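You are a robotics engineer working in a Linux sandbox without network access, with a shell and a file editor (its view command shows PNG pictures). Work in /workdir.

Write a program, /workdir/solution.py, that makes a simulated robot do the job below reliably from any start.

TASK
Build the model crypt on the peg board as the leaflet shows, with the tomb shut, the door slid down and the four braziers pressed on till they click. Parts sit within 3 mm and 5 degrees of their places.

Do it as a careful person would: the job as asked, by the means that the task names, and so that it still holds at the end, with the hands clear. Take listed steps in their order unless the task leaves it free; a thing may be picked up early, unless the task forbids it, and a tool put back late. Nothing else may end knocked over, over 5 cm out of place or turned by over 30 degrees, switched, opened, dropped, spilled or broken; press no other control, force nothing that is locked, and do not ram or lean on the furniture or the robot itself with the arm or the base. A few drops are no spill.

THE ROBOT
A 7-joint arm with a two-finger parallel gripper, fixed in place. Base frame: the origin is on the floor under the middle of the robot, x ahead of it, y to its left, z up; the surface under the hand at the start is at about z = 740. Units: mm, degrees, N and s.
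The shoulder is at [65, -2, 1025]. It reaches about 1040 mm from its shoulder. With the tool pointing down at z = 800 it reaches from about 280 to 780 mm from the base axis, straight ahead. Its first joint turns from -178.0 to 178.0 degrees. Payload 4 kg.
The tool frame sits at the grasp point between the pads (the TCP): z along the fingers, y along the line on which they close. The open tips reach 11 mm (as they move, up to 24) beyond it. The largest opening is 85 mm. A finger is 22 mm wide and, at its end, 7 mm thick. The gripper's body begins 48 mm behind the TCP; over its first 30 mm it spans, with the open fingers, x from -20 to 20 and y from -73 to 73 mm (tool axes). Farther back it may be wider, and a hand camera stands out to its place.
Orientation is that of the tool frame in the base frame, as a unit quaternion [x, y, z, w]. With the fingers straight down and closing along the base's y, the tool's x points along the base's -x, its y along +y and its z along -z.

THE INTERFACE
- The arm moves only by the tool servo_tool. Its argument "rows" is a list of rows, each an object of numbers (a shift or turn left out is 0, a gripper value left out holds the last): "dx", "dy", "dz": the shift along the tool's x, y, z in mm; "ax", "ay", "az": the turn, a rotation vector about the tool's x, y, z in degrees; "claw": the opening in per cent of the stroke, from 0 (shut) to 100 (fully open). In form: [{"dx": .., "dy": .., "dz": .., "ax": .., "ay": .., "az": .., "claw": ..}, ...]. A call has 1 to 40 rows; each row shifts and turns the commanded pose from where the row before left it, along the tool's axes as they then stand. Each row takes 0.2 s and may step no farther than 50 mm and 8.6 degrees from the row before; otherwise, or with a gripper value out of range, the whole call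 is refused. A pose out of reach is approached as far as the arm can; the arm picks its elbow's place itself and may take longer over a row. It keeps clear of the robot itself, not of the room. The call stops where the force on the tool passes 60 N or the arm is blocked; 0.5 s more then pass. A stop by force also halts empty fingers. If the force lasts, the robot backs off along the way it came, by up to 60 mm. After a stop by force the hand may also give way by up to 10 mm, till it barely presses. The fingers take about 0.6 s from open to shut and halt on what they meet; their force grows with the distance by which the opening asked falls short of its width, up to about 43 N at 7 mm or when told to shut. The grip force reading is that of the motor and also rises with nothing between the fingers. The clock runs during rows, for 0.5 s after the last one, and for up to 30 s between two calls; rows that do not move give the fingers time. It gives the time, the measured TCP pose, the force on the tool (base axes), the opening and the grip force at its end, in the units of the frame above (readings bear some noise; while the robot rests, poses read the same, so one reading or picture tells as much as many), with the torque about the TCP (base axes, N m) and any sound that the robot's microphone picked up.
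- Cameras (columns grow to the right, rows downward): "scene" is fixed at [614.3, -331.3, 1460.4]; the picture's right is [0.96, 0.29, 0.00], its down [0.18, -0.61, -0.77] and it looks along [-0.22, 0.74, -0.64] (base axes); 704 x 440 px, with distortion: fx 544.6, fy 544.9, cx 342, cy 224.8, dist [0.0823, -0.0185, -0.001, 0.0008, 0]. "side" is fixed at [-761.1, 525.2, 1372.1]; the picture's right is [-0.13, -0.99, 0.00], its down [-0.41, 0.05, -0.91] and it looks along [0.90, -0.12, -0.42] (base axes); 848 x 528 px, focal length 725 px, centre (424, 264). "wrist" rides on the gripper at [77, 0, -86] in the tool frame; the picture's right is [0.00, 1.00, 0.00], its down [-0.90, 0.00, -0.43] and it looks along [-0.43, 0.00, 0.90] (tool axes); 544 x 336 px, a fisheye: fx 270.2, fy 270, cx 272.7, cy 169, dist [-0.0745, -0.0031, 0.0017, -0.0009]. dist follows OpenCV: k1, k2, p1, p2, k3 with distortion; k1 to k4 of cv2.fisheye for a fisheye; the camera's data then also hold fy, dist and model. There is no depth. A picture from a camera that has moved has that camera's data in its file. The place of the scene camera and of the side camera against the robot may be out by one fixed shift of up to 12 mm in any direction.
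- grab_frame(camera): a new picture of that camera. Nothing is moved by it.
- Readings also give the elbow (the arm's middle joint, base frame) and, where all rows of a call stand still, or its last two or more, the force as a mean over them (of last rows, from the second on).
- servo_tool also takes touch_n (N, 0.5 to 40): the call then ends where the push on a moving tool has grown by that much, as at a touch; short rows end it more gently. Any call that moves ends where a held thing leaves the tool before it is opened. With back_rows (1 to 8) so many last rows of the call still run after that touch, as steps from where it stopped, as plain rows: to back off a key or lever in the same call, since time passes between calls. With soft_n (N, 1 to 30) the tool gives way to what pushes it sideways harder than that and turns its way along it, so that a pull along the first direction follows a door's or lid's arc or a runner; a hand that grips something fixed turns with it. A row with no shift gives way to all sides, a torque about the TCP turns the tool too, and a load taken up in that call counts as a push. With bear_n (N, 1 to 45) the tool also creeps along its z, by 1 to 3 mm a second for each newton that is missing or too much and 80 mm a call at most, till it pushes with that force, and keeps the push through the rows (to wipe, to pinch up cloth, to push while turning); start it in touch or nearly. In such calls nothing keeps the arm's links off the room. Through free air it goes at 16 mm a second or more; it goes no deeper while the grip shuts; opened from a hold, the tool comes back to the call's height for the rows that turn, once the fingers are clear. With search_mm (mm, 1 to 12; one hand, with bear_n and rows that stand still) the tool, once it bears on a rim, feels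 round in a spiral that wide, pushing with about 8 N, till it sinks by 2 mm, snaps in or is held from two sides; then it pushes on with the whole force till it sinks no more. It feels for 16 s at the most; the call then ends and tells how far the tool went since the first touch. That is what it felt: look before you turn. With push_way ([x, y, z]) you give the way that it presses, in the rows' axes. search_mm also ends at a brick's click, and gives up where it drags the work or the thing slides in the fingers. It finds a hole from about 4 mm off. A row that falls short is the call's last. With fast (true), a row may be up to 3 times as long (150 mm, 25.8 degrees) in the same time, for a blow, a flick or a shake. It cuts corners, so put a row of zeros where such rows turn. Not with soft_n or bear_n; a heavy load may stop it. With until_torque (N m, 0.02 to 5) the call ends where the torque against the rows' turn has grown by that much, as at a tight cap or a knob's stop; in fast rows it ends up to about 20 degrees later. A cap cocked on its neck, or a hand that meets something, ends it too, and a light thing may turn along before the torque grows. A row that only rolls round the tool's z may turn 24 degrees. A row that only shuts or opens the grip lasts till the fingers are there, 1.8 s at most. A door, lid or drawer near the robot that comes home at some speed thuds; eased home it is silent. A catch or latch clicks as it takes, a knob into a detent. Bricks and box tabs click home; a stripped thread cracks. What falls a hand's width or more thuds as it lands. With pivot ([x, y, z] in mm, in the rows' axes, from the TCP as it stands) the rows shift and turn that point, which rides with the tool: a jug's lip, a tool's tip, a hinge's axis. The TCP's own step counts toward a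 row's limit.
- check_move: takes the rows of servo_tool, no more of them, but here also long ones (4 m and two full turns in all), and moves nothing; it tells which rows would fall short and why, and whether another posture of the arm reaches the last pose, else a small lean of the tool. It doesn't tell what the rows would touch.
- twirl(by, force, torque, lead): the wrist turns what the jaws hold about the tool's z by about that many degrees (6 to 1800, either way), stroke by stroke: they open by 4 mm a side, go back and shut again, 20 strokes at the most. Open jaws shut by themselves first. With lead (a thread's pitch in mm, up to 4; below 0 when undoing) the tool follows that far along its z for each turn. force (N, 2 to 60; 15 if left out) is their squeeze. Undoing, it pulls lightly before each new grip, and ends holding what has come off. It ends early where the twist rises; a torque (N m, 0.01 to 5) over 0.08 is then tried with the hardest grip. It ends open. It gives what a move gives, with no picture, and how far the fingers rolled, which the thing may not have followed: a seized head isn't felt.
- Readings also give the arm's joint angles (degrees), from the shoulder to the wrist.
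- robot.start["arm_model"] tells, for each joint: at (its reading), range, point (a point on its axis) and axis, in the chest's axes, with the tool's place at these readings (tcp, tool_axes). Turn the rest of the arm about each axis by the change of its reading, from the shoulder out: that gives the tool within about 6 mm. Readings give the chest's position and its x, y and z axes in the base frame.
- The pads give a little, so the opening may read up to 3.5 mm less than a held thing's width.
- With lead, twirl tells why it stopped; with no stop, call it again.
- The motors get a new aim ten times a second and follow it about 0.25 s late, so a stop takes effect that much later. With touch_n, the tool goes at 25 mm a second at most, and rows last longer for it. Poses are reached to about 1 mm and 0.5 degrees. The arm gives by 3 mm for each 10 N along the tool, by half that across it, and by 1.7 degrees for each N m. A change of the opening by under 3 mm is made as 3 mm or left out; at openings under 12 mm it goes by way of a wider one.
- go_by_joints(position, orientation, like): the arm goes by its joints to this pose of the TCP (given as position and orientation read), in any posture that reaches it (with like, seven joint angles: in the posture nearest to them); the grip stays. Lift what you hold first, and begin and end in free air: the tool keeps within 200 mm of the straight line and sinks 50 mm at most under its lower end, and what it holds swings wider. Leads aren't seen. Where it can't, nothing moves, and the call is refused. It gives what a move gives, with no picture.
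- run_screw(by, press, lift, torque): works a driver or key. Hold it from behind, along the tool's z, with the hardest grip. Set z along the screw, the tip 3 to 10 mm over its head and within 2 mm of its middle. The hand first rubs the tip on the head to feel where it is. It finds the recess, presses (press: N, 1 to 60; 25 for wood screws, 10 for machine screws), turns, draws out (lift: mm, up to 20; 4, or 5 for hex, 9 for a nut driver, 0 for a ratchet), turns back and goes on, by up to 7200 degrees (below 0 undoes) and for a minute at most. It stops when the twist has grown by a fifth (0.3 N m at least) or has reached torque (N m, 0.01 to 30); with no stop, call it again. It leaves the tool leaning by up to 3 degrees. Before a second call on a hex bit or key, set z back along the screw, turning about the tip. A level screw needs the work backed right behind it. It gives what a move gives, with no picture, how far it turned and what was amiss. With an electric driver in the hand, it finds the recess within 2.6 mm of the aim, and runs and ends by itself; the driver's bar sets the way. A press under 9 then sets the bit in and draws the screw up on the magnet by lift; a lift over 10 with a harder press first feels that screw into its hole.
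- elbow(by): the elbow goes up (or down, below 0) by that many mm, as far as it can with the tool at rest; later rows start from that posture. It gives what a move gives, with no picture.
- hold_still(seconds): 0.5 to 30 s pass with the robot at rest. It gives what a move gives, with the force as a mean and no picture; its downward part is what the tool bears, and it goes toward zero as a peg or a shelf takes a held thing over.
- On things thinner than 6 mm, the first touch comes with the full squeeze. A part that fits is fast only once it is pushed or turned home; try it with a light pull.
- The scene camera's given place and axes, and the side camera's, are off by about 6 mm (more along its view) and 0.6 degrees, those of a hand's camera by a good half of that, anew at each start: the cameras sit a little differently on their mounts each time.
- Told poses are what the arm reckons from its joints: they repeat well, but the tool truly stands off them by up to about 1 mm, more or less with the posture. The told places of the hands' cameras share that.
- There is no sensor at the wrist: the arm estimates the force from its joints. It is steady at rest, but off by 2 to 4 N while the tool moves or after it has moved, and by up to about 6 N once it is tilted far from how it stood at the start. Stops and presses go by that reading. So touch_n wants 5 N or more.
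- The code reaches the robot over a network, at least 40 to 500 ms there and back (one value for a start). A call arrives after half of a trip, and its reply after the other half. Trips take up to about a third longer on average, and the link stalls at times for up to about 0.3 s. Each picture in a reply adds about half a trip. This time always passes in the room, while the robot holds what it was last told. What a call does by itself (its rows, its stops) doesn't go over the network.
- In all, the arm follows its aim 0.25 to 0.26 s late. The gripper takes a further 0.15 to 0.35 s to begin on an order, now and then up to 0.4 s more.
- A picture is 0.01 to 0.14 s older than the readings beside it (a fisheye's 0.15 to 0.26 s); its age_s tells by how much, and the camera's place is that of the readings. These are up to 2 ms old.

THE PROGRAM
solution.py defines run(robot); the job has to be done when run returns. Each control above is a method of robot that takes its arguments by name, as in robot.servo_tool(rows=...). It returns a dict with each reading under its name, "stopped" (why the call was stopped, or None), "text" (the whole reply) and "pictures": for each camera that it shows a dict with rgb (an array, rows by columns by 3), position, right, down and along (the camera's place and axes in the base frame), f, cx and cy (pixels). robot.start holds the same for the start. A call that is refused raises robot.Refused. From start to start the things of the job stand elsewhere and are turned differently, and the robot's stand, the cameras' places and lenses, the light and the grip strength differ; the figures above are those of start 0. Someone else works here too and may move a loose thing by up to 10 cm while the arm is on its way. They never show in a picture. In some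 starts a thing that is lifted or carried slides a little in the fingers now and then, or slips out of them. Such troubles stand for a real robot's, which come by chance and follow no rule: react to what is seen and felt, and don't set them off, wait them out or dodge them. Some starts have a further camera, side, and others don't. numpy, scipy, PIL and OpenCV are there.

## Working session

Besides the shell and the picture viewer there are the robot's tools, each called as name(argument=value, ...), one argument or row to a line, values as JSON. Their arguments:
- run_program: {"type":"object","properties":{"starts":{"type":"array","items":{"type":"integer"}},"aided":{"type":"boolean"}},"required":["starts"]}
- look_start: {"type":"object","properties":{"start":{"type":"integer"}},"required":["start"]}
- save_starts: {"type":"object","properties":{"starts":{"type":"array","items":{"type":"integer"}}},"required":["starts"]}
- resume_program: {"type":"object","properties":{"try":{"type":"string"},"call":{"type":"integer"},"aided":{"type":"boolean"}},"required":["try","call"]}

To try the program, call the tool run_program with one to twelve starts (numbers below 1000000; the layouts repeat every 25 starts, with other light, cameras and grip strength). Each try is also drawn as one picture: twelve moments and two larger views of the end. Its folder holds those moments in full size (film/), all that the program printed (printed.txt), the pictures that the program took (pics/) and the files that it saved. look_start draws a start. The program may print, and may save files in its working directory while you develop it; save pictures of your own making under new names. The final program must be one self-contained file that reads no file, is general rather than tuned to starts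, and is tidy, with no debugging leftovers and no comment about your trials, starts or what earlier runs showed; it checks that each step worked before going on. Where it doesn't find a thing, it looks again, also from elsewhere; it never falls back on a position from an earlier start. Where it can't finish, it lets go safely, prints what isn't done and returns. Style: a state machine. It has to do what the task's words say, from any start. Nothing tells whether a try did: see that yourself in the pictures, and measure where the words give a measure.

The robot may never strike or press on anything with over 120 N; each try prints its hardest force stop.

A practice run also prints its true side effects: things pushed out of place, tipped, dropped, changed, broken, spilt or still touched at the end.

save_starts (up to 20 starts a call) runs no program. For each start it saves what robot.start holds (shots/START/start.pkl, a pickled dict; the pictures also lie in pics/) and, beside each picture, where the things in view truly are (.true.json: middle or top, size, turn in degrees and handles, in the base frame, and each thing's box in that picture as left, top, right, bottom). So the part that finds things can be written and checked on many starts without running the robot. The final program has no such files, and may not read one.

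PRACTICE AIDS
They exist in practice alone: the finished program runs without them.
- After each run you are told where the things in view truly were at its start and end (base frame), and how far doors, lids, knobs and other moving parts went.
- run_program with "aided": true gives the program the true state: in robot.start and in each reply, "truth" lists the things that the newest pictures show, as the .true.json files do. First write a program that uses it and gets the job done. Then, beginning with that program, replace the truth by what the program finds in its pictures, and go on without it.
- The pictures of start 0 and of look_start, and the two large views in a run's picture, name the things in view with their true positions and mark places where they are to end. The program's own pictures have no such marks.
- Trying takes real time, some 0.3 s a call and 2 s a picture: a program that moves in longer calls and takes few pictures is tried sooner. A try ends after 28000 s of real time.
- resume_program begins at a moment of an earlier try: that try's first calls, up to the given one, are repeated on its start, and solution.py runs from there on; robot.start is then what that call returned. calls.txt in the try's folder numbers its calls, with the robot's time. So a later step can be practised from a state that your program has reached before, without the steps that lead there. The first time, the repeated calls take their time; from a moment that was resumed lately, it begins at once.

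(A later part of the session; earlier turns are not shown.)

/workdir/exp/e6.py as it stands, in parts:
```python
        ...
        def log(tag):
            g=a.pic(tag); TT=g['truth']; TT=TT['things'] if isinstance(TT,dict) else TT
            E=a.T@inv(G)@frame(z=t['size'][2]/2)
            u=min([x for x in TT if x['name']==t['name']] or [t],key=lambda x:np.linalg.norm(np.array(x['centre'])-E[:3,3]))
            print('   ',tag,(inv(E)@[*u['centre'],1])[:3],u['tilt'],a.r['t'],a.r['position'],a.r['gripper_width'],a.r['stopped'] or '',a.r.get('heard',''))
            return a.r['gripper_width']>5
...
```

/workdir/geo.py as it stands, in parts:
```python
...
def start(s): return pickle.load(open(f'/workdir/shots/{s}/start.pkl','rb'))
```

run_program(
  starts=[1,2,3,5,8,11,20,21],
  aided=true,
)

```text
start 1: the program ran to its end; ended at 111 s after 85 calls; force stops 0; side effects: none; picture: runs/011_start1/film.png
truly, at the start (base frame, mm): peg board middle [608.0, 287.0, 752.0], turned -33.0 degrees; pegged floor tile middle [920.0, 173.0, 749.0], turned -132.0 degrees; crypt wall tile middle [375.0, 234.0, 771.0], turned -166.0 degrees; crypt wall tile middle [395.0, 430.0, 771.0], turned 113.0 degrees; crypt wall tile middle [666.0, 41.0, 771.0], turned 144.0 degrees; grooved doorway tile middle [477.0, 131.0, 766.0], turned 24.0 degrees; crypt corner tile middle [554.0, 606.0, 777.0], turned 120.0 degrees; crypt corner tile middle [812.0, 186.0, 777.0], turned 93.0 degrees; crypt corner tile middle [729.0, -3.0, 777.0], turned 39.0 degrees; crypt corner tile middle [539.0, 469.0, 777.0], turned 134.0 degrees; model tomb middle [441.0, 573.0, 749.0], turned 137.0 degrees; tomb lid middle [554.0, 52.0, 746.0], turned -110.0 degrees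; model plank door middle [431.0, 336.0, 769.0], turned -77.0 degrees; model brazier middle [578.0, 105.0, 749.0], turned 100.0 degrees; model brazier middle [325.0, 348.0, 749.0], turned 163.0 degrees; model brazier middle [734.0, 131.0, 749.0], turned -57.0 degrees
truly, at the end (base frame, mm): peg board middle [608.0, 287.0, 752.0], turned -33.0 degrees; pegged floor tile middle [920.0, 173.0, 749.0], turned -132.0 degrees; crypt wall tile middle [375.0, 234.0, 771.0], turned -166.0 degrees; crypt wall tile middle [395.0, 430.0, 771.0], turned 113.0 degrees; crypt wall tile middle [665.0, 40.0, 771.0], turned 144.0 degrees; grooved doorway tile middle [477.0, 131.0, 766.0], turned 24.0 degrees; crypt corner tile middle [554.0, 606.0, 777.0], turned 120.0 degrees; crypt corner tile middle [812.0, 186.0, 777.0], turned 93.0 degrees; crypt corner tile middle [729.0, -3.0, 777.0], turned 39.0 degrees; crypt corner tile middle [539.0, 469.0, 777.0], turned 134.0 degrees; model tomb middle [441.0, 573.0, 749.0], turned 137.0 degrees; tomb lid middle [554.0, 52.0, 746.0], turned -110.0 degrees; model plank door middle [431.0, 336.0, 769.0], turned -77.0 degrees; model brazier middle [578.0, 105.0, 749.0], turned 100.0 degrees; model brazier middle [325.0, 348.0, 749.0], turned 163.0 degrees; model brazier middle [734.0, 131.0, 749.0], turned -57.0 degrees
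grip crypt wall tile t 58.2 p [597.6, 260.8, 897.2] F [0.78, 0.39, 3.02] w 0.0 17.3  
grip crypt wall tile t 70.3 p [376.8, 422.2, 804.1] F [1.51, 0.46, 2.8] w 11.2 21.8  
    lifted [0.16 0.37 0.1 ] 0 72.0 [377.2, 422.2, 904.5] 11.2  
    carried [ 0.16 -0.39  0.3 ] 0 74.5 [443.5, 200.9, 904.3] 11.2  
    back [ 0.39  0.14 -0.51] 0 77.1 [376.1, 422.8, 904.1] 10.8  
    down [0.  0.  0.2] 0 81.6 [376.8, 422.2, 804.4] 10.8 stopped in row 11: the force on the tool changed by as much as was asked; the commanded pose now lies on the row's line, as far along as the tool got 
grip crypt wall tile t 96.5 p [654.0, 24.7, 804.2] F [1.47, -0.08, 2.74] w 11.2 21.5  
    lifted [-0.11  0.36  0.45] 0 98.2 [654.2, 25.1, 904.3] 11.2  
    carried [ 0.56  0.87 -0.61] 0 100.9 [443.9, 201.1, 903.3] 11.2  
    back [ 0.1   0.1  -0.07] 0 103.7 [653.1, 23.8, 903.8] 10.8  
    down [0.54 0.07 0.14] 0 108.2 [653.5, 24.5, 804.6] 10.8 stopped in row 11: the force on the tool changed by as much as was asked; the commanded pose now lies on the row's line, as far along as the tool got

start 2: the program ran to its end; ended at 63 s after 44 calls; force stops 0; side effects: none; picture: runs/011_start2/film.png
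truly, at the start (base frame, mm): peg board middle [493.0, 451.0, 752.0], turned -52.0 degrees; pegged floor tile middle [319.0, 387.0, 749.0], turned 22.0 degrees; crypt wall tile middle [422.0, 636.0, 771.0], turned 101.0 degrees; crypt wall tile middle [298.0, 608.0, 771.0], turned 144.0 degrees; crypt wall tile middle [755.0, 300.0, 771.0], turned 18.0 degrees; grooved doorway tile middle [698.0, 223.0, 766.0], turned -38.0 degrees; crypt corner tile middle [333.0, 762.0, 777.0], turned -96.0 degrees; crypt corner tile middle [713.0, 378.0, 777.0], turned -53.0 degrees; crypt corner tile middle [636.0, 302.0, 777.0], turned 88.0 degrees; crypt corner tile middle [405.0, 309.0, 777.0], turned 50.0 degrees; model tomb middle [204.0, 570.0, 749.0], turned -95.0 degrees; tomb lid middle [522.0, 267.0, 746.0], turned 118.0 degrees; model plank door middle [330.0, 502.0, 769.0], turned -27.0 degrees; model brazier middle [439.0, 172.0, 749.0], turned -114.0 degrees; model brazier middle [295.0, 314.0, 749.0], turned -107.0 degrees; model brazier middle [509.0, 127.0, 749.0], turned 80.0 degrees
truly, at the end (base frame, mm): peg board middle [493.0, 451.0, 752.0], turned -52.0 degrees; pegged floor tile middle [319.0, 387.0, 749.0], turned 22.0 degrees; crypt wall tile middle [422.0, 636.0, 771.0], turned 101.0 degrees; crypt wall tile middle [298.0, 608.0, 771.0], turned 144.0 degrees; crypt wall tile middle [755.0, 300.0, 771.0], turned 18.0 degrees; grooved doorway tile middle [698.0, 223.0, 766.0], turned -38.0 degrees; crypt corner tile middle [333.0, 762.0, 777.0], turned -96.0 degrees; crypt corner tile middle [713.0, 378.0, 777.0], turned -53.0 degrees; crypt corner tile middle [636.0, 302.0, 777.0], turned 88.0 degrees; crypt corner tile middle [405.0, 309.0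, 777.0], turned 50.0 degrees; model tomb middle [204.0, 570.0, 749.0], turned -95.0 degrees; tomb lid middle [522.0, 267.0, 746.0], turned 118.0 degrees; model plank door middle [330.0, 502.0, 769.0], turned -27.0 degrees; model brazier middle [439.0, 172.0, 749.0], turned -114.0 degrees; model brazier middle [295.0, 314.0, 749.0], turned -107.0 degrees; model brazier middle [509.0, 127.0, 749.0], turned 80.0 degrees
grip crypt corner tile t 59.9 p [493.0, 424.9, 894.7] F [-0.53, 0.53, -0.54] w 0.0 15.2

start 3: the program ran to its end; ended at 114 s after 74 calls; force stops 0; side effects: none; picture: runs/011_start3/film.png
truly, at the start (base frame, mm): peg board middle [622.0, 394.0, 752.0], turned -41.0 degrees; pegged floor tile middle [810.0, 364.0, 749.0], turned 107.0 degrees; crypt wall tile middle [497.0, 499.0, 771.0], turned 28.0 degrees; crypt wall tile middle [433.0, 613.0, 771.0], turned 88.0 degrees; crypt wall tile middle [932.0, 355.0, 771.0], turned 172.0 degrees; grooved doorway tile middle [715.0, 142.0, 766.0], turned 41.0 degrees; crypt corner tile middle [316.0, 432.0, 777.0], turned 58.0 degrees; crypt corner tile middle [729.0, 255.0, 777.0], turned 104.0 degrees; crypt corner tile middle [576.0, 221.0, 777.0], turned 46.0 degrees; crypt corner tile middle [467.0, 745.0, 777.0], turned 166.0 degrees; model tomb middle [461.0, 314.0, 749.0], turned 64.0 degrees; tomb lid middle [668.0, 217.0, 746.0], turned -156.0 degrees; model plank door middle [404.0, 491.0, 769.0], turned -50.0 degrees; model brazier middle [471.0, 223.0, 749.0], turned -27.0 degrees; model brazier middle [426.0, 266.0, 749.0], turned 10.0 degrees; model brazier middle [686.0, 69.0, 749.0], turned -123.0 degrees
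truly, at the end (base frame, mm): peg board middle [622.0, 394.0, 752.0], turned -41.0 degrees; pegged floor tile middle [810.0, 364.0, 749.0], turned 107.0 degrees; crypt wall tile middle [497.0, 499.0, 771.0], turned 28.0 degrees; crypt wall tile middle [433.0, 613.0, 771.0], turned 88.0 degrees; crypt wall tile middle [932.0, 355.0, 771.0], turned 172.0 degrees; grooved doorway tile middle [715.0, 142.0, 766.0], turned 41.0 degrees; crypt corner tile middle [317.0, 432.0, 777.0], turned 58.0 degrees; crypt corner tile middle [729.0, 255.0, 777.0], turned 104.0 degrees; crypt corner tile middle [575.0, 222.0, 777.0], turned 46.0 degrees; crypt corner tile middle [467.0, 745.0, 777.0], turned 166.0 degrees; model tomb middle [461.0, 314.0, 749.0], turned 64.0 degrees; tomb lid middle [668.0, 217.0, 746.0], turned -156.0 degrees; model plank door middle [404.0, 491.0, 769.0], turned -50.0 degrees; model brazier middle [471.0, 223.0, 749.0], turned -27.0 degrees; model brazier middle [426.0, 266.0, 749.0], turned 10.0 degrees; model brazier middle [686.0, 69.0, 749.0], turned -123.0 degrees
grip crypt corner tile t 71.0 p [304.6, 450.5, 804.3] F [0.6, 0.04, 0.24] w 10.9 26.6  
    lifted [ 0.56 -0.71  0.2 ] 0 73.1 [303.7, 450.4, 904.1] 10.9  
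    carried [0.7 0.2 0.6] 0 76.0 [453.4, 275.8, 903.7] 10.9  
    back [ 0.76 -0.47  0.  ] 0 78.9 [304.8, 451.1, 904.3] 10.9  
    down [-0.16 -0.69  0.3 ] 0 83.8 [305.1, 451.0, 804.0] 10.9 stopped in row 11: the force on the tool changed by as much as was asked; the commanded pose now lies on the row's line, as far along as the tool got 
grip crypt corner tile t 98.4 p [568.0, 241.7, 804.7] F [0.4, -0.77, 0.4] w 11.2 27.0  
    lifted [-0.14  0.14 -0.4 ] 0 100.5 [568.2, 241.7, 904.1] 11.2  
    carried [-0.22  0.55 -0.4 ] 0 102.7 [453.6, 275.5, 904.1] 10.9  
    back [-0.15 -0.28  0.9 ] 0 105.0 [567.9, 242.0, 903.8] 10.9  
    down [-0.41  0.86  0.  ] 0 110.0 [567.9, 242.4, 804.7] 10.9 stopped in row 10: the force on the tool changed by as much as was asked; the commanded pose now lies on the row's line, as far along as the tool got

start 5: the program ran to its end; ended at 144 s after 100 calls; force stops 0; side effects: none; picture: runs/011_start5/film.png
truly, at the start (base frame, mm): peg board middle [602.0, 293.0, 752.0], turned 135.0 degrees; pegged floor tile middle [680.0, -60.0, 749.0], turned -138.0 degrees; crypt wall tile middle [349.0, 266.0, 771.0], turned 107.0 degrees; crypt wall tile middle [463.0, 568.0, 771.0], turned -86.0 degrees; crypt wall tile middle [670.0, 88.0, 771.0], turned 175.0 degrees; grooved doorway tile middle [561.0, 1.0, 766.0], turned -140.0 degrees; crypt corner tile middle [535.0, 476.0, 777.0], turned 159.0 degrees; crypt corner tile middle [847.0, 119.0, 777.0], turned 152.0 degrees; crypt corner tile middle [715.0, 179.0, 777.0], turned -63.0 degrees; crypt corner tile middle [353.0, 445.0, 777.0], turned -150.0 degrees; model tomb middle [445.0, 428.0, 749.0], turned -79.0 degrees; tomb lid middle [439.0, 227.0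, 746.0], turned -109.0 degrees; model plank door middle [432.0, 327.0, 769.0], turned -39.0 degrees; model brazier middle [281.0, 335.0, 749.0], turned -134.0 degrees; model brazier middle [442.0, 132.0, 749.0], turned -164.0 degrees; model brazier middle [368.0, 149.0, 749.0], turned -93.0 degrees
truly, at the end (base frame, mm): peg board middle [602.0, 293.0, 752.0], turned 135.0 degrees; pegged floor tile middle [680.0, -60.0, 749.0], turned -138.0 degrees; crypt wall tile middle [349.0, 267.0, 771.0], turned 107.0 degrees; crypt wall tile middle [463.0, 568.0, 771.0], turned -86.0 degrees; crypt wall tile middle [754.0, 47.0, 771.0], turned -156.0 degrees; grooved doorway tile middle [561.0, 1.0, 766.0], turned -140.0 degrees; crypt corner tile middle [535.0, 476.0, 777.0], turned 159.0 degrees; crypt corner tile middle [847.0, 119.0, 777.0], turned 152.0 degrees; crypt corner tile middle [715.0, 179.0, 777.0], turned -63.0 degrees; crypt corner tile middle [353.0, 445.0, 777.0], turned -150.0 degrees; model tomb middle [445.0, 428.0, 749.0], turned -79.0 degrees; tomb lid middle [439.0, 227.0, 746.0], turned -109.0 degrees; model plank door middle [432.0, 327.0, 769.0], turned -39.0 degrees; model brazier middle [281.0, 335.0, 749.0], turned -134.0 degrees; model brazier middle [442.0, 132.0, 749.0], turned -164.0 degrees; model brazier middle [368.0, 149.0, 749.0], turned -93.0 degrees
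grip crypt wall tile t 65.2 p [330.0, 259.8, 803.6] F [-0.2, 0.23, 0.02] w 10.8 39.7  
    lifted [-0.03 -0.1   0.1 ] 0 67.0 [329.9, 259.8, 903.0] 10.8  
    carried [ 0.12  0.38 -0.2 ] 0 69.0 [439.4, 204.8, 903.3] 10.8  
    back [ 0.86 -0.26 -0.5 ] 0 71.0 [330.0, 259.9, 903.6] 10.8  
    down [ 0.3  -0.25  0.62] 0 75.6 [329.9, 260.4, 803.5] 10.8 stopped in row 10: the force on the tool changed by as much as was asked; the commanded pose now lies on the row's line, as far along as the tool got 
grip crypt wall tile t 98.4 p [761.6, 29.1, 804.1] F [-0.4, 0.01, -0.44] w 10.8 39.9  
    lifted [-0.43 -0.47  0.2 ] 0 100.2 [761.4, 29.5, 904.4] 10.8  
    carried [-0.01 -0.84 -0.38] 0 103.8 [439.8, 205.3, 903.0] 10.8  
    back [-0.09 -1.4  -0.51] 0 107.4 [762.0, 28.9, 904.2] 10.8  
    down [ 0.12 -0.71 -0.4 ] 0 112.1 [762.0, 28.5, 804.0] 10.8  
grip crypt corner tile t 129.1 p [355.6, 423.6, 804.8] F [0.12, 0.37, 0.18] w 11.2 39.8  
    lifted [-0.56 -0.59  0.19] 0 130.9 [354.4, 423.8, 904.6] 11.2  
    carried [-0.96 -0.82  0.48] 0 133.6 [440.1, 204.5, 904.4] 10.8  
    back [-0.19 -0.06  0.17] 0 136.2 [354.6, 423.3, 905.5] 10.8  
    down [-0.55 -0.01  0.01] 0 140.8 [355.2, 423.2, 804.7] 10.8

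start 8: the program ran to its end; ended at 92 s after 55 calls; force stops 0; side effects: none; picture: runs/011_start8/film.png
truly, at the start (base frame, mm): peg board middle [401.0, 347.0, 752.0], turned -135.0 degrees; pegged floor tile middle [561.0, 94.0, 749.0], turned -151.0 degrees; crypt wall tile middle [305.0, 530.0, 771.0], turned -86.0 degrees; crypt wall tile middle [419.0, 578.0, 771.0], turned 172.0 degrees; crypt wall tile middle [770.0, 307.0, 771.0], turned -162.0 degrees; grooved doorway tile middle [578.0, 294.0, 766.0], turned 18.0 degrees; crypt corner tile middle [434.0, 788.0, 777.0], turned 92.0 degrees; crypt corner tile middle [532.0, 183.0, 777.0], turned 76.0 degrees; crypt corner tile middle [661.0, 185.0, 777.0], turned -142.0 degrees; crypt corner tile middle [246.0, 688.0, 777.0], turned 63.0 degrees; model tomb middle [165.0, 473.0, 749.0], turned -58.0 degrees; tomb lid middle [510.0, 453.0, 746.0], turned -95.0 degrees; model plank door middle [243.0, 490.0, 769.0], turned -43.0 degrees; model brazier middle [181.0, 532.0, 749.0], turned -73.0 degrees; model brazier middle [376.0, 144.0, 749.0], turned 36.0 degrees; model brazier middle [283.0, 261.0, 749.0], turned -83.0 degrees
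truly, at the end (base frame, mm): peg board middle [401.0, 347.0, 752.0], turned -135.0 degrees; pegged floor tile middle [561.0, 94.0, 749.0], turned -151.0 degrees; crypt wall tile middle [305.0, 530.0, 771.0], turned -86.0 degrees; crypt wall tile middle [419.0, 578.0, 771.0], turned 172.0 degrees; crypt wall tile middle [770.0, 307.0, 771.0], turned -162.0 degrees; grooved doorway tile middle [578.0, 294.0, 766.0], turned 18.0 degrees; crypt corner tile middle [434.0, 788.0, 777.0], turned 92.0 degrees; crypt corner tile middle [532.0, 183.0, 777.0], turned 76.0 degrees; crypt corner tile middle [661.0, 185.0, 777.0], turned -142.0 degrees; crypt corner tile middle [246.0, 688.0, 777.0], turned 63.0 degrees; model tomb middle [165.0, 473.0, 749.0], turned -58.0 degrees; tomb lid middle [510.0, 453.0, 746.0], turned -95.0 degrees; model plank door middle [243.0, 490.0, 769.0], turned -43.0 degrees; model brazier middle [181.0, 532.0, 749.0], turned -73.0 degrees; model brazier middle [376.0, 144.0, 749.0], turned 36.0 degrees; model brazier middle [283.0, 261.0, 749.0], turned -83.0 degrees
grip crypt wall tile t 76.1 p [404.1, 317.2, 899.1] F [1.39, -1.14, -1.61] w 0.0 20.3  
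grip crypt corner tile t 88.4 p [399.0, 315.2, 933.2] F [0.27, -0.81, 0.35] w 0.0 23.2

start 11: the program ran to its end; ended at 138 s after 95 calls; force stops 0; side effects: none; picture: runs/011_start11/film.png
truly, at the start (base frame, mm): peg board middle [669.0, 333.0, 752.0], turned 45.0 degrees; pegged floor tile middle [907.0, 179.0, 749.0], turned 54.0 degrees; crypt wall tile middle [511.0, 401.0, 771.0], turned 48.0 degrees; crypt wall tile middle [552.0, 499.0, 771.0], turned 164.0 degrees; crypt wall tile middle [812.0, 207.0, 771.0], turned -158.0 degrees; grooved doorway tile middle [805.0, 79.0, 766.0], turned -40.0 degrees; crypt corner tile middle [503.0, 172.0, 777.0], turned -15.0 degrees; crypt corner tile middle [630.0, 159.0, 777.0], turned -98.0 degrees; crypt corner tile middle [694.0, -1.0, 777.0], turned -152.0 degrees; crypt corner tile middle [426.0, 497.0, 777.0], turned -76.0 degrees; model tomb middle [448.0, 657.0, 749.0], turned -99.0 degrees; tomb lid middle [649.0, 63.0, 746.0], turned 2.0 degrees; model plank door middle [425.0, 367.0, 769.0], turned -45.0 degrees; model brazier middle [457.0, 304.0, 749.0], turned -82.0 degrees; model brazier middle [355.0, 408.0, 749.0], turned 105.0 degrees; model brazier middle [772.0, 18.0, 749.0], turned 95.0 degrees
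truly, at the end (base frame, mm): peg board middle [669.0, 333.0, 752.0], turned 45.0 degrees; pegged floor tile middle [907.0, 179.0, 749.0], turned 54.0 degrees; crypt wall tile middle [512.0, 401.0, 771.0], turned 48.0 degrees; crypt wall tile middle [552.0, 499.0, 771.0], turned 164.0 degrees; crypt wall tile middle [812.0, 207.0, 771.0], turned -158.0 degrees; grooved doorway tile middle [805.0, 79.0, 766.0], turned -40.0 degrees; crypt corner tile middle [504.0, 173.0, 777.0], turned -15.0 degrees; crypt corner tile middle [631.0, 159.0, 777.0], turned -98.0 degrees; crypt corner tile middle [694.0, -1.0, 777.0], turned -152.0 degrees; crypt corner tile middle [426.0, 497.0, 777.0], turned -76.0 degrees; model tomb middle [448.0, 657.0, 749.0], turned -99.0 degrees; tomb lid middle [649.0, 63.0, 746.0], turned 2.0 degrees; model plank door middle [425.0, 367.0, 769.0], turned -45.0 degrees; model brazier middle [457.0, 304.0, 749.0], turned -82.0 degrees; model brazier middle [355.0, 408.0, 749.0], turned 105.0 degrees; model brazier middle [772.0, 18.0, 749.0], turned 95.0 degrees
grip crypt wall tile t 69.2 p [496.3, 414.3, 804.1] F [0.32, 1.07, 0.41] w 11.2 28.9  
    lifted [ 0.04 -0.5  -0.3 ] 0 71.1 [495.9, 414.6, 903.9] 11.2  
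    carried [-0.16 -0.42  0.  ] 0 73.7 [486.1, 232.7, 904.6] 11.2  
    back [-0.74 -0.19 -0.47] 0 76.3 [496.6, 415.1, 903.0] 10.8  
    down [-0.23 -0.9   0.25] 0 81.0 [496.7, 415.1, 804.3] 10.8 stopped in row 11: the force on the tool changed by as much as was asked; the commanded pose now lies on the row's line, as far along as the tool got 
grip crypt corner tile t 95.9 p [517.2, 189.3, 804.3] F [0.56, 1.08, -0.89] w 10.8 28.6  
    lifted [-0.78  0.86  0.09] 0 97.9 [517.9, 189.3, 904.1] 10.8  
    carried [0.15 0.49 0.49] 0 99.7 [485.1, 232.9, 903.7] 10.8  
    back [-0.43  0.3  -0.29] 0 101.5 [518.4, 189.0, 904.6] 10.8  
    down [-0.19  0.6  -0.  ] 0 106.2 [518.2, 189.7, 804.3] 10.8 stopped in row 11: the force on the tool changed by as much as was asked; the commanded pose now lies on the row's line, as far along as the tool got 
grip crypt corner tile t 122.0 p [648.9, 147.5, 803.8] F [-0.29, 0.87, -0.56] w 10.8 28.3  
    lifted [ 0.22  0.3  -0.36] 0 124.0 [648.6, 147.8, 904.2] 10.8  
    carried [-0.15  0.75 -0.06] 0 126.6 [487.1, 232.5, 903.9] 10.8  
    back [ 0.19  0.5  -0.66] 0 129.1 [648.4, 147.8, 904.5] 10.8  
    down [ 0.08  0.84 -0.15] 0 133.9 [649.0, 147.7, 804.0] 10.8

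start 20: the program ran to its end; ended at 194 s after 117 calls; force stops 0; side effects: none; picture: runs/011_start20/film.png
truly, at the start (base frame, mm): peg board middle [570.0, 375.0, 752.0], turned -32.0 degrees; pegged floor tile middle [526.0, 156.0, 749.0], turned 38.0 degrees; crypt wall tile middle [367.0, 529.0, 771.0], turned 135.0 degrees; crypt wall tile middle [317.0, 466.0, 771.0], turned 25.0 degrees; crypt wall tile middle [660.0, 112.0, 771.0], turned -120.0 degrees; grooved doorway tile middle [874.0, 307.0, 766.0], turned 172.0 degrees; crypt corner tile middle [342.0, 671.0, 777.0], turned 176.0 degrees; crypt corner tile middle [677.0, 221.0, 777.0], turned 0.0 degrees; crypt corner tile middle [828.0, 211.0, 777.0], turned 145.0 degrees; crypt corner tile middle [303.0, 336.0, 777.0], turned 114.0 degrees; model tomb middle [393.0, 264.0, 749.0], turned -36.0 degrees; tomb lid middle [419.0, 224.0, 746.0], turned -55.0 degrees; model plank door middle [399.0, 433.0, 769.0], turned -37.0 degrees; model brazier middle [428.0, 580.0, 749.0], turned -50.0 degrees; model brazier middle [502.0, 233.0, 749.0], turned 103.0 degrees; model brazier middle [356.0, 395.0, 749.0], turned 74.0 degrees
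truly, at the end (base frame, mm): peg board middle [570.0, 375.0, 752.0], turned -32.0 degrees; pegged floor tile middle [526.0, 156.0, 749.0], turned 38.0 degrees; crypt wall tile middle [367.0, 529.0, 771.0], turned 135.0 degrees; crypt wall tile middle [316.0, 465.0, 771.0], turned 26.0 degrees; crypt wall tile middle [661.0, 113.0, 771.0], turned -120.0 degrees; grooved doorway tile middle [874.0, 307.0, 766.0], turned 172.0 degrees; crypt corner tile middle [342.0, 671.0, 777.0], turned 176.0 degrees; crypt corner tile middle [677.0, 221.0, 777.0], turned 0.0 degrees; crypt corner tile middle [828.0, 211.0, 777.0], turned 145.0 degrees; crypt corner tile middle [304.0, 337.0, 777.0], turned 114.0 degrees; model tomb middle [393.0, 264.0, 749.0], turned -36.0 degrees; tomb lid middle [419.0, 224.0, 746.0], turned -55.0 degrees; model plank door middle [399.0, 433.0, 769.0], turned -37.0 degrees; model brazier middle [428.0, 580.0, 749.0], turned -50.0 degrees; model brazier middle [502.0, 233.0, 749.0], turned 103.0 degrees; model brazier middle [356.0, 395.0, 749.0], turned 74.0 degrees
grip crypt wall tile t 75.9 p [353.1, 514.8, 804.9] F [-0.62, -0.75, 0.06] w 11.2 39.5  
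    lifted [ 0.07 -0.49  0.4 ] 0 78.3 [352.8, 514.4, 904.0] 10.8  
    carried [ 0.57 -0.14  0.7 ] 0 81.8 [418.4, 263.3, 903.7] 10.8  
    back [-0.   -0.34  0.15] 0 85.2 [352.8, 514.5, 905.2] 10.8  
    down [ 0.2  -0.02  0.53] 0 90.8 [352.2, 514.5, 804.8] 10.8 stopped in row 11: the force on the tool changed by as much as was asked; the commanded pose now lies on the row's line, as far along as the tool got 
grip crypt wall tile t 108.8 p [307.2, 483.3, 804.3] F [0.3, -0.59, 0.88] w 11.2 39.9  
    lifted [-0.37  0.11 -0.46] 0 111.2 [307.6, 483.3, 904.3] 11.2  
    carried [-0.55 -0.09 -0.03] 0 114.6 [416.7, 262.7, 904.8] 10.8  
    back [-0.05 -0.02  0.47] 0 118.0 [307.2, 483.2, 904.4] 10.8  
    down [-0.51  0.01  0.39] 0 123.5 [307.6, 483.5, 804.4] 10.8  
grip crypt wall tile t 142.8 p [676.8, 102.0, 803.8] F [1.05, -1.73, 0.97] w 10.8 39.7  
    lifted [ 0.66 -0.54  0.1 ] 0 145.2 [677.6, 102.3, 904.2] 10.8  
    carried [-0.02 -0.72 -0.36] 0 148.8 [416.5, 261.6, 905.6] 10.8  
    back [ 0.19 -0.93  0.2 ] 0 152.5 [677.7, 102.7, 903.1] 10.8  
    down [ 0.47 -0.44 -0.77] 0 157.8 [677.5, 103.1, 804.0] 10.8 stopped in row 10: the force on the tool changed by as much as was asked; the commanded pose now lies on the row's line, as far along as the tool got 
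grip crypt corner tile t 176.2 p [280.9, 336.0, 804.5] F [0.25, -0.06, 1.63] w 11.2 39.7  
    lifted [ 0.03 -0.67  0.5 ] 0 178.6 [281.3, 335.7, 904.0] 10.8  
    carried [-0.13 -0.05 -0.1 ] 0 181.4 [416.8, 262.1, 903.6] 10.8  
    back [ 0.05 -0.07  0.44] 0 184.2 [280.9, 336.9, 905.1] 10.8  
    down [-0.58 -0.07  0.1 ] 0 189.6 [281.6, 337.5, 804.4] 10.8 stopped in row 10: the force on the tool changed by as much as was asked; the commanded pose now lies on the row's line, as far along as the tool got

start 21: the program ran to its end; ended at 160 s after 95 calls; force stops 0; side effects: none; picture: runs/011_start21/film.png
truly, at the start (base frame, mm): peg board middle [555.0, 454.0, 752.0], turned 41.0 degrees; pegged floor tile middle [719.0, 306.0, 749.0], turned 48.0 degrees; crypt wall tile middle [298.0, 563.0, 771.0], turned 136.0 degrees; crypt wall tile middle [290.0, 418.0, 771.0], turned -71.0 degrees; crypt wall tile middle [711.0, 166.0, 771.0], turned 149.0 degrees; grooved doorway tile middle [501.0, 282.0, 766.0], turned -46.0 degrees; crypt corner tile middle [473.0, 678.0, 777.0], turned 161.0 degrees; crypt corner tile middle [787.0, 393.0, 777.0], turned -33.0 degrees; crypt corner tile middle [592.0, 164.0, 777.0], turned -166.0 degrees; crypt corner tile middle [425.0, 598.0, 777.0], turned -3.0 degrees; model tomb middle [349.0, 670.0, 749.0], turned 131.0 degrees; tomb lid middle [380.0, 369.0, 746.0], turned -128.0 degrees; model plank door middle [352.0, 488.0, 769.0], turned -12.0 degrees; model brazier middle [343.0, 321.0, 749.0], turned 10.0 degrees; model brazier middle [626.0, 264.0, 749.0], turned -68.0 degrees; model brazier middle [518.0, 198.0, 749.0], turned -87.0 degrees
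truly, at the end (base frame, mm): peg board middle [555.0, 454.0, 752.0], turned 41.0 degrees; pegged floor tile middle [719.0, 306.0, 749.0], turned 48.0 degrees; crypt wall tile middle [299.0, 563.0, 771.0], turned 136.0 degrees; crypt wall tile middle [289.0, 419.0, 771.0], turned -71.0 degrees; crypt wall tile middle [711.0, 166.0, 771.0], turned 149.0 degrees; grooved doorway tile middle [501.0, 282.0, 766.0], turned -46.0 degrees; crypt corner tile middle [473.0, 678.0, 777.0], turned 161.0 degrees; crypt corner tile middle [787.0, 393.0, 777.0], turned -33.0 degrees; crypt corner tile middle [593.0, 165.0, 777.0], turned -166.0 degrees; crypt corner tile middle [425.0, 598.0, 777.0], turned -3.0 degrees; model tomb middle [349.0, 670.0, 749.0], turned 131.0 degrees; tomb lid middle [380.0, 369.0, 746.0], turned -128.0 degrees; model plank door middle [352.0, 488.0, 769.0], turned -12.0 degrees; model brazier middle [343.0, 321.0, 749.0], turned 10.0 degrees; model brazier middle [626.0, 264.0, 749.0], turned -68.0 degrees; model brazier middle [518.0, 198.0, 749.0], turned -87.0 degrees
grip crypt wall tile t 76.5 p [284.1, 548.9, 804.1] F [-0.92, 0.12, 0.9] w 10.9 20.1  
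    lifted [-0.07  0.07  0.3 ] 0 79.1 [284.1, 549.0, 904.3] 10.9  
    carried [-0.21 -0.07  0.5 ] 0 82.6 [405.9, 318.0, 904.1] 10.9  
    back [0.36 0.63 0.4 ] 0 86.2 [284.8, 549.1, 904.2] 10.9  
    down [-0.27  0.57  0.6 ] 0 91.8 [285.3, 549.5, 804.0] 10.9 stopped in row 11: the force on the tool changed by as much as was asked; the commanded pose now lies on the row's line, as far along as the tool got 
grip crypt wall tile t 108.7 p [308.9, 424.0, 804.3] F [-0.7, -0.14, 1.64] w 10.9 19.5  
    lifted [-0.89 -0.43  0.4 ] 0 111.3 [308.6, 424.3, 904.4] 10.9  
    carried [-0.55 -0.35  0.15] 0 114.2 [407.3, 317.7, 904.7] 10.9  
    back [ 0.08 -0.96 -0.29] 0 117.2 [308.8, 424.3, 904.1] 10.9  
    down [-0.1  -0.17  0.61] 0 122.6 [308.1, 424.9, 804.2] 10.9 stopped in row 10: the force on the tool changed by as much as was asked; the commanded pose now lies on the row's line, as far along as the tool got 
grip crypt corner tile t 140.7 p [587.8, 143.0, 803.9] F [-0.59, -0.59, 1.95] w 11.2 19.8  
    lifted [-0.39 -1.55 -0.2 ] 0 143.3 [587.8, 142.4, 904.1] 11.2  
    carried [-0.75 -0.12 -0.1 ] 0 146.8 [406.1, 317.7, 904.0] 10.9  
    back [-0.31 -1.26  0.4 ] 0 150.4 [588.8, 142.7, 903.5] 10.9  
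    down [-0.31 -0.85  0.  ] 0 155.9 [588.7, 143.1, 803.9] 10.9 stopped in row 10: the force on the tool changed by as much as was asked; the commanded pose now lies on the row's line, as far along as the tool got
```

```bash
cd /workdir; for R in $(ls -d runs/* | tail -8); do echo $R; grep -v "^grip" $R/printed.txt | awk '{print}' | python3 -c "
import sys,re
for l in sys.stdin:
    m=re.search(r'\[(.*?)\]',l)
    try: v=[float(x) for x in m.group(1).split()]
    except Exception: print(l[:200]); continue
    if max(map(abs,v))>1.6 or 'left' in l: print(l[:230].rstrip())
"; done
```

```text
runs/011_start1
runs/011_start11
runs/011_start2
runs/011_start20
runs/011_start21
runs/011_start3
runs/011_start5
runs/011_start8
```

```bash
cd /workdir
python3 -c "
from geo import *
for s in (1,2,8):
    L=pickle.load(open(f'runs/011_start{s}/log.pkl','rb'))
    print(s,[r['joint angles'][6] for n,c,r in L if n in('cal','pre crypt wall tile')][:8])
L=pickle.load(open('runs/011_start8/log.pkl','rb'))
print([r['joint angles'] for n,c,r in L if n=='survey'])
I=[c['rgb'][...,::-1] for n,c,r in L if n=='survey']
cv2.imwrite('v/a.png',np.vstack([np.hstack(I[j:j+3]) for j in (0,3,6)]))
for s in range(25):
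    im=start(s)['pictures']['wrist']['rgb'].astype(np.float32); R,G,B=im.transpose(2,0,1)
    m=(G>1.25*R)&(G>1.05*B)&(G>30)
    sm=cv2.GaussianBlur(im,(0,0),1)
    print(s,np.median(im[m],0),'%.2f %.2f'%(np.median((R/G.clip(1))[m]),np.median((B/G.clip(1))[m])),'noise',(1.48*np.median(abs((G-R)-(sm[...,1]-sm[...,0]))[m])).round(1),end=' | ' if s%2==0 else '\n')
"
```

```text
1 [27.9, 69.8, -43.4, 9.6, 116.0, 174.8, 175.2, 14.1]
2 [24.4, 67.7, -45.1, 7.1, 114.4, 175.4]
8 [23.1, 61.9, -42.2, 8.5, 106.7, 175.3, 175.5]
[[76.7, -6.0, -2.7, 123.5, -0.9, 37.0, 0.8], [67.1, -6.5, 11.4, 123.7, 2.0, 37.5, -1.8], [53.4, -7.3, 20.7, 124.2, 6.5, 37.2, -6.7], [42.8, -8.5, 33.5, 124.3, 9.9, 37.7, -9.8], [22.6, 27.2, 34.5, 91.1, -31.2, 35.4, 25.3], [40.2, 26.5, 30.1, 90.7, -26.2, 34.4, 20.9], [56.7, 25.8, 25.2, 90.3, -22.5, 34.0, 17.7], [73.4, 25.2, 20.2, 90.8, -18.8, 33.0, 15.6], [90.6, 25.1, 15.7, 90.6, -13.8, 32.0, 11.2]]
0 [58. 95. 75.] 0.61 0.79 noise 0.6 | 1 [ 81. 133. 114.] 0.61 0.86 noise 1.1
2 [ 92. 146. 119.] 0.63 0.82 noise 1.1 | 3 [ 74. 118. 100.] 0.63 0.85 noise 0.7
4 [ 76. 124. 104.] 0.62 0.85 noise 1.3 | 5 [ 66. 109.  92.] 0.61 0.85 noise 1.2
6 [59. 99. 84.] 0.60 0.86 noise 0.7 | 7 [ 65. 108.  93.] 0.60 0.87 noise 0.6
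8 [ 74. 126. 104.] 0.59 0.83 noise 1.0 | 9 [ 71. 122. 103.] 0.58 0.85 noise 0.8
10 [57. 97. 86.] 0.59 0.89 noise 0.8 | 11 [ 84. 134. 113.] 0.63 0.84 noise 1.2
12 [ 76. 121.  96.] 0.63 0.80 noise 0.9 | 13 [102. 166. 143.] 0.61 0.86 noise 1.4
14 [ 60. 109.  96.] 0.55 0.88 noise 0.8 | 15 [ 66. 107.  88.] 0.62 0.82 noise 0.7
16 [ 66. 105.  83.] 0.63 0.80 noise 1.0 | 17 [54. 87. 70.] 0.62 0.80 noise 0.6
18 [ 70. 110.  85.] 0.64 0.77 noise 0.7 | 19 [ 76. 117.  94.] 0.66 0.81 noise 0.7
20 [ 68. 112.  91.] 0.62 0.82 noise 1.4 | 21 [ 78. 134. 114.] 0.58 0.85 noise 0.7
22 [ 82. 136. 114.] 0.60 0.84 noise 0.6 | 23 [ 59. 102.  87.] 0.58 0.86 noise 0.9
24 [ 66. 105.  87.] 0.63 0.83 noise 0.8 | 
```

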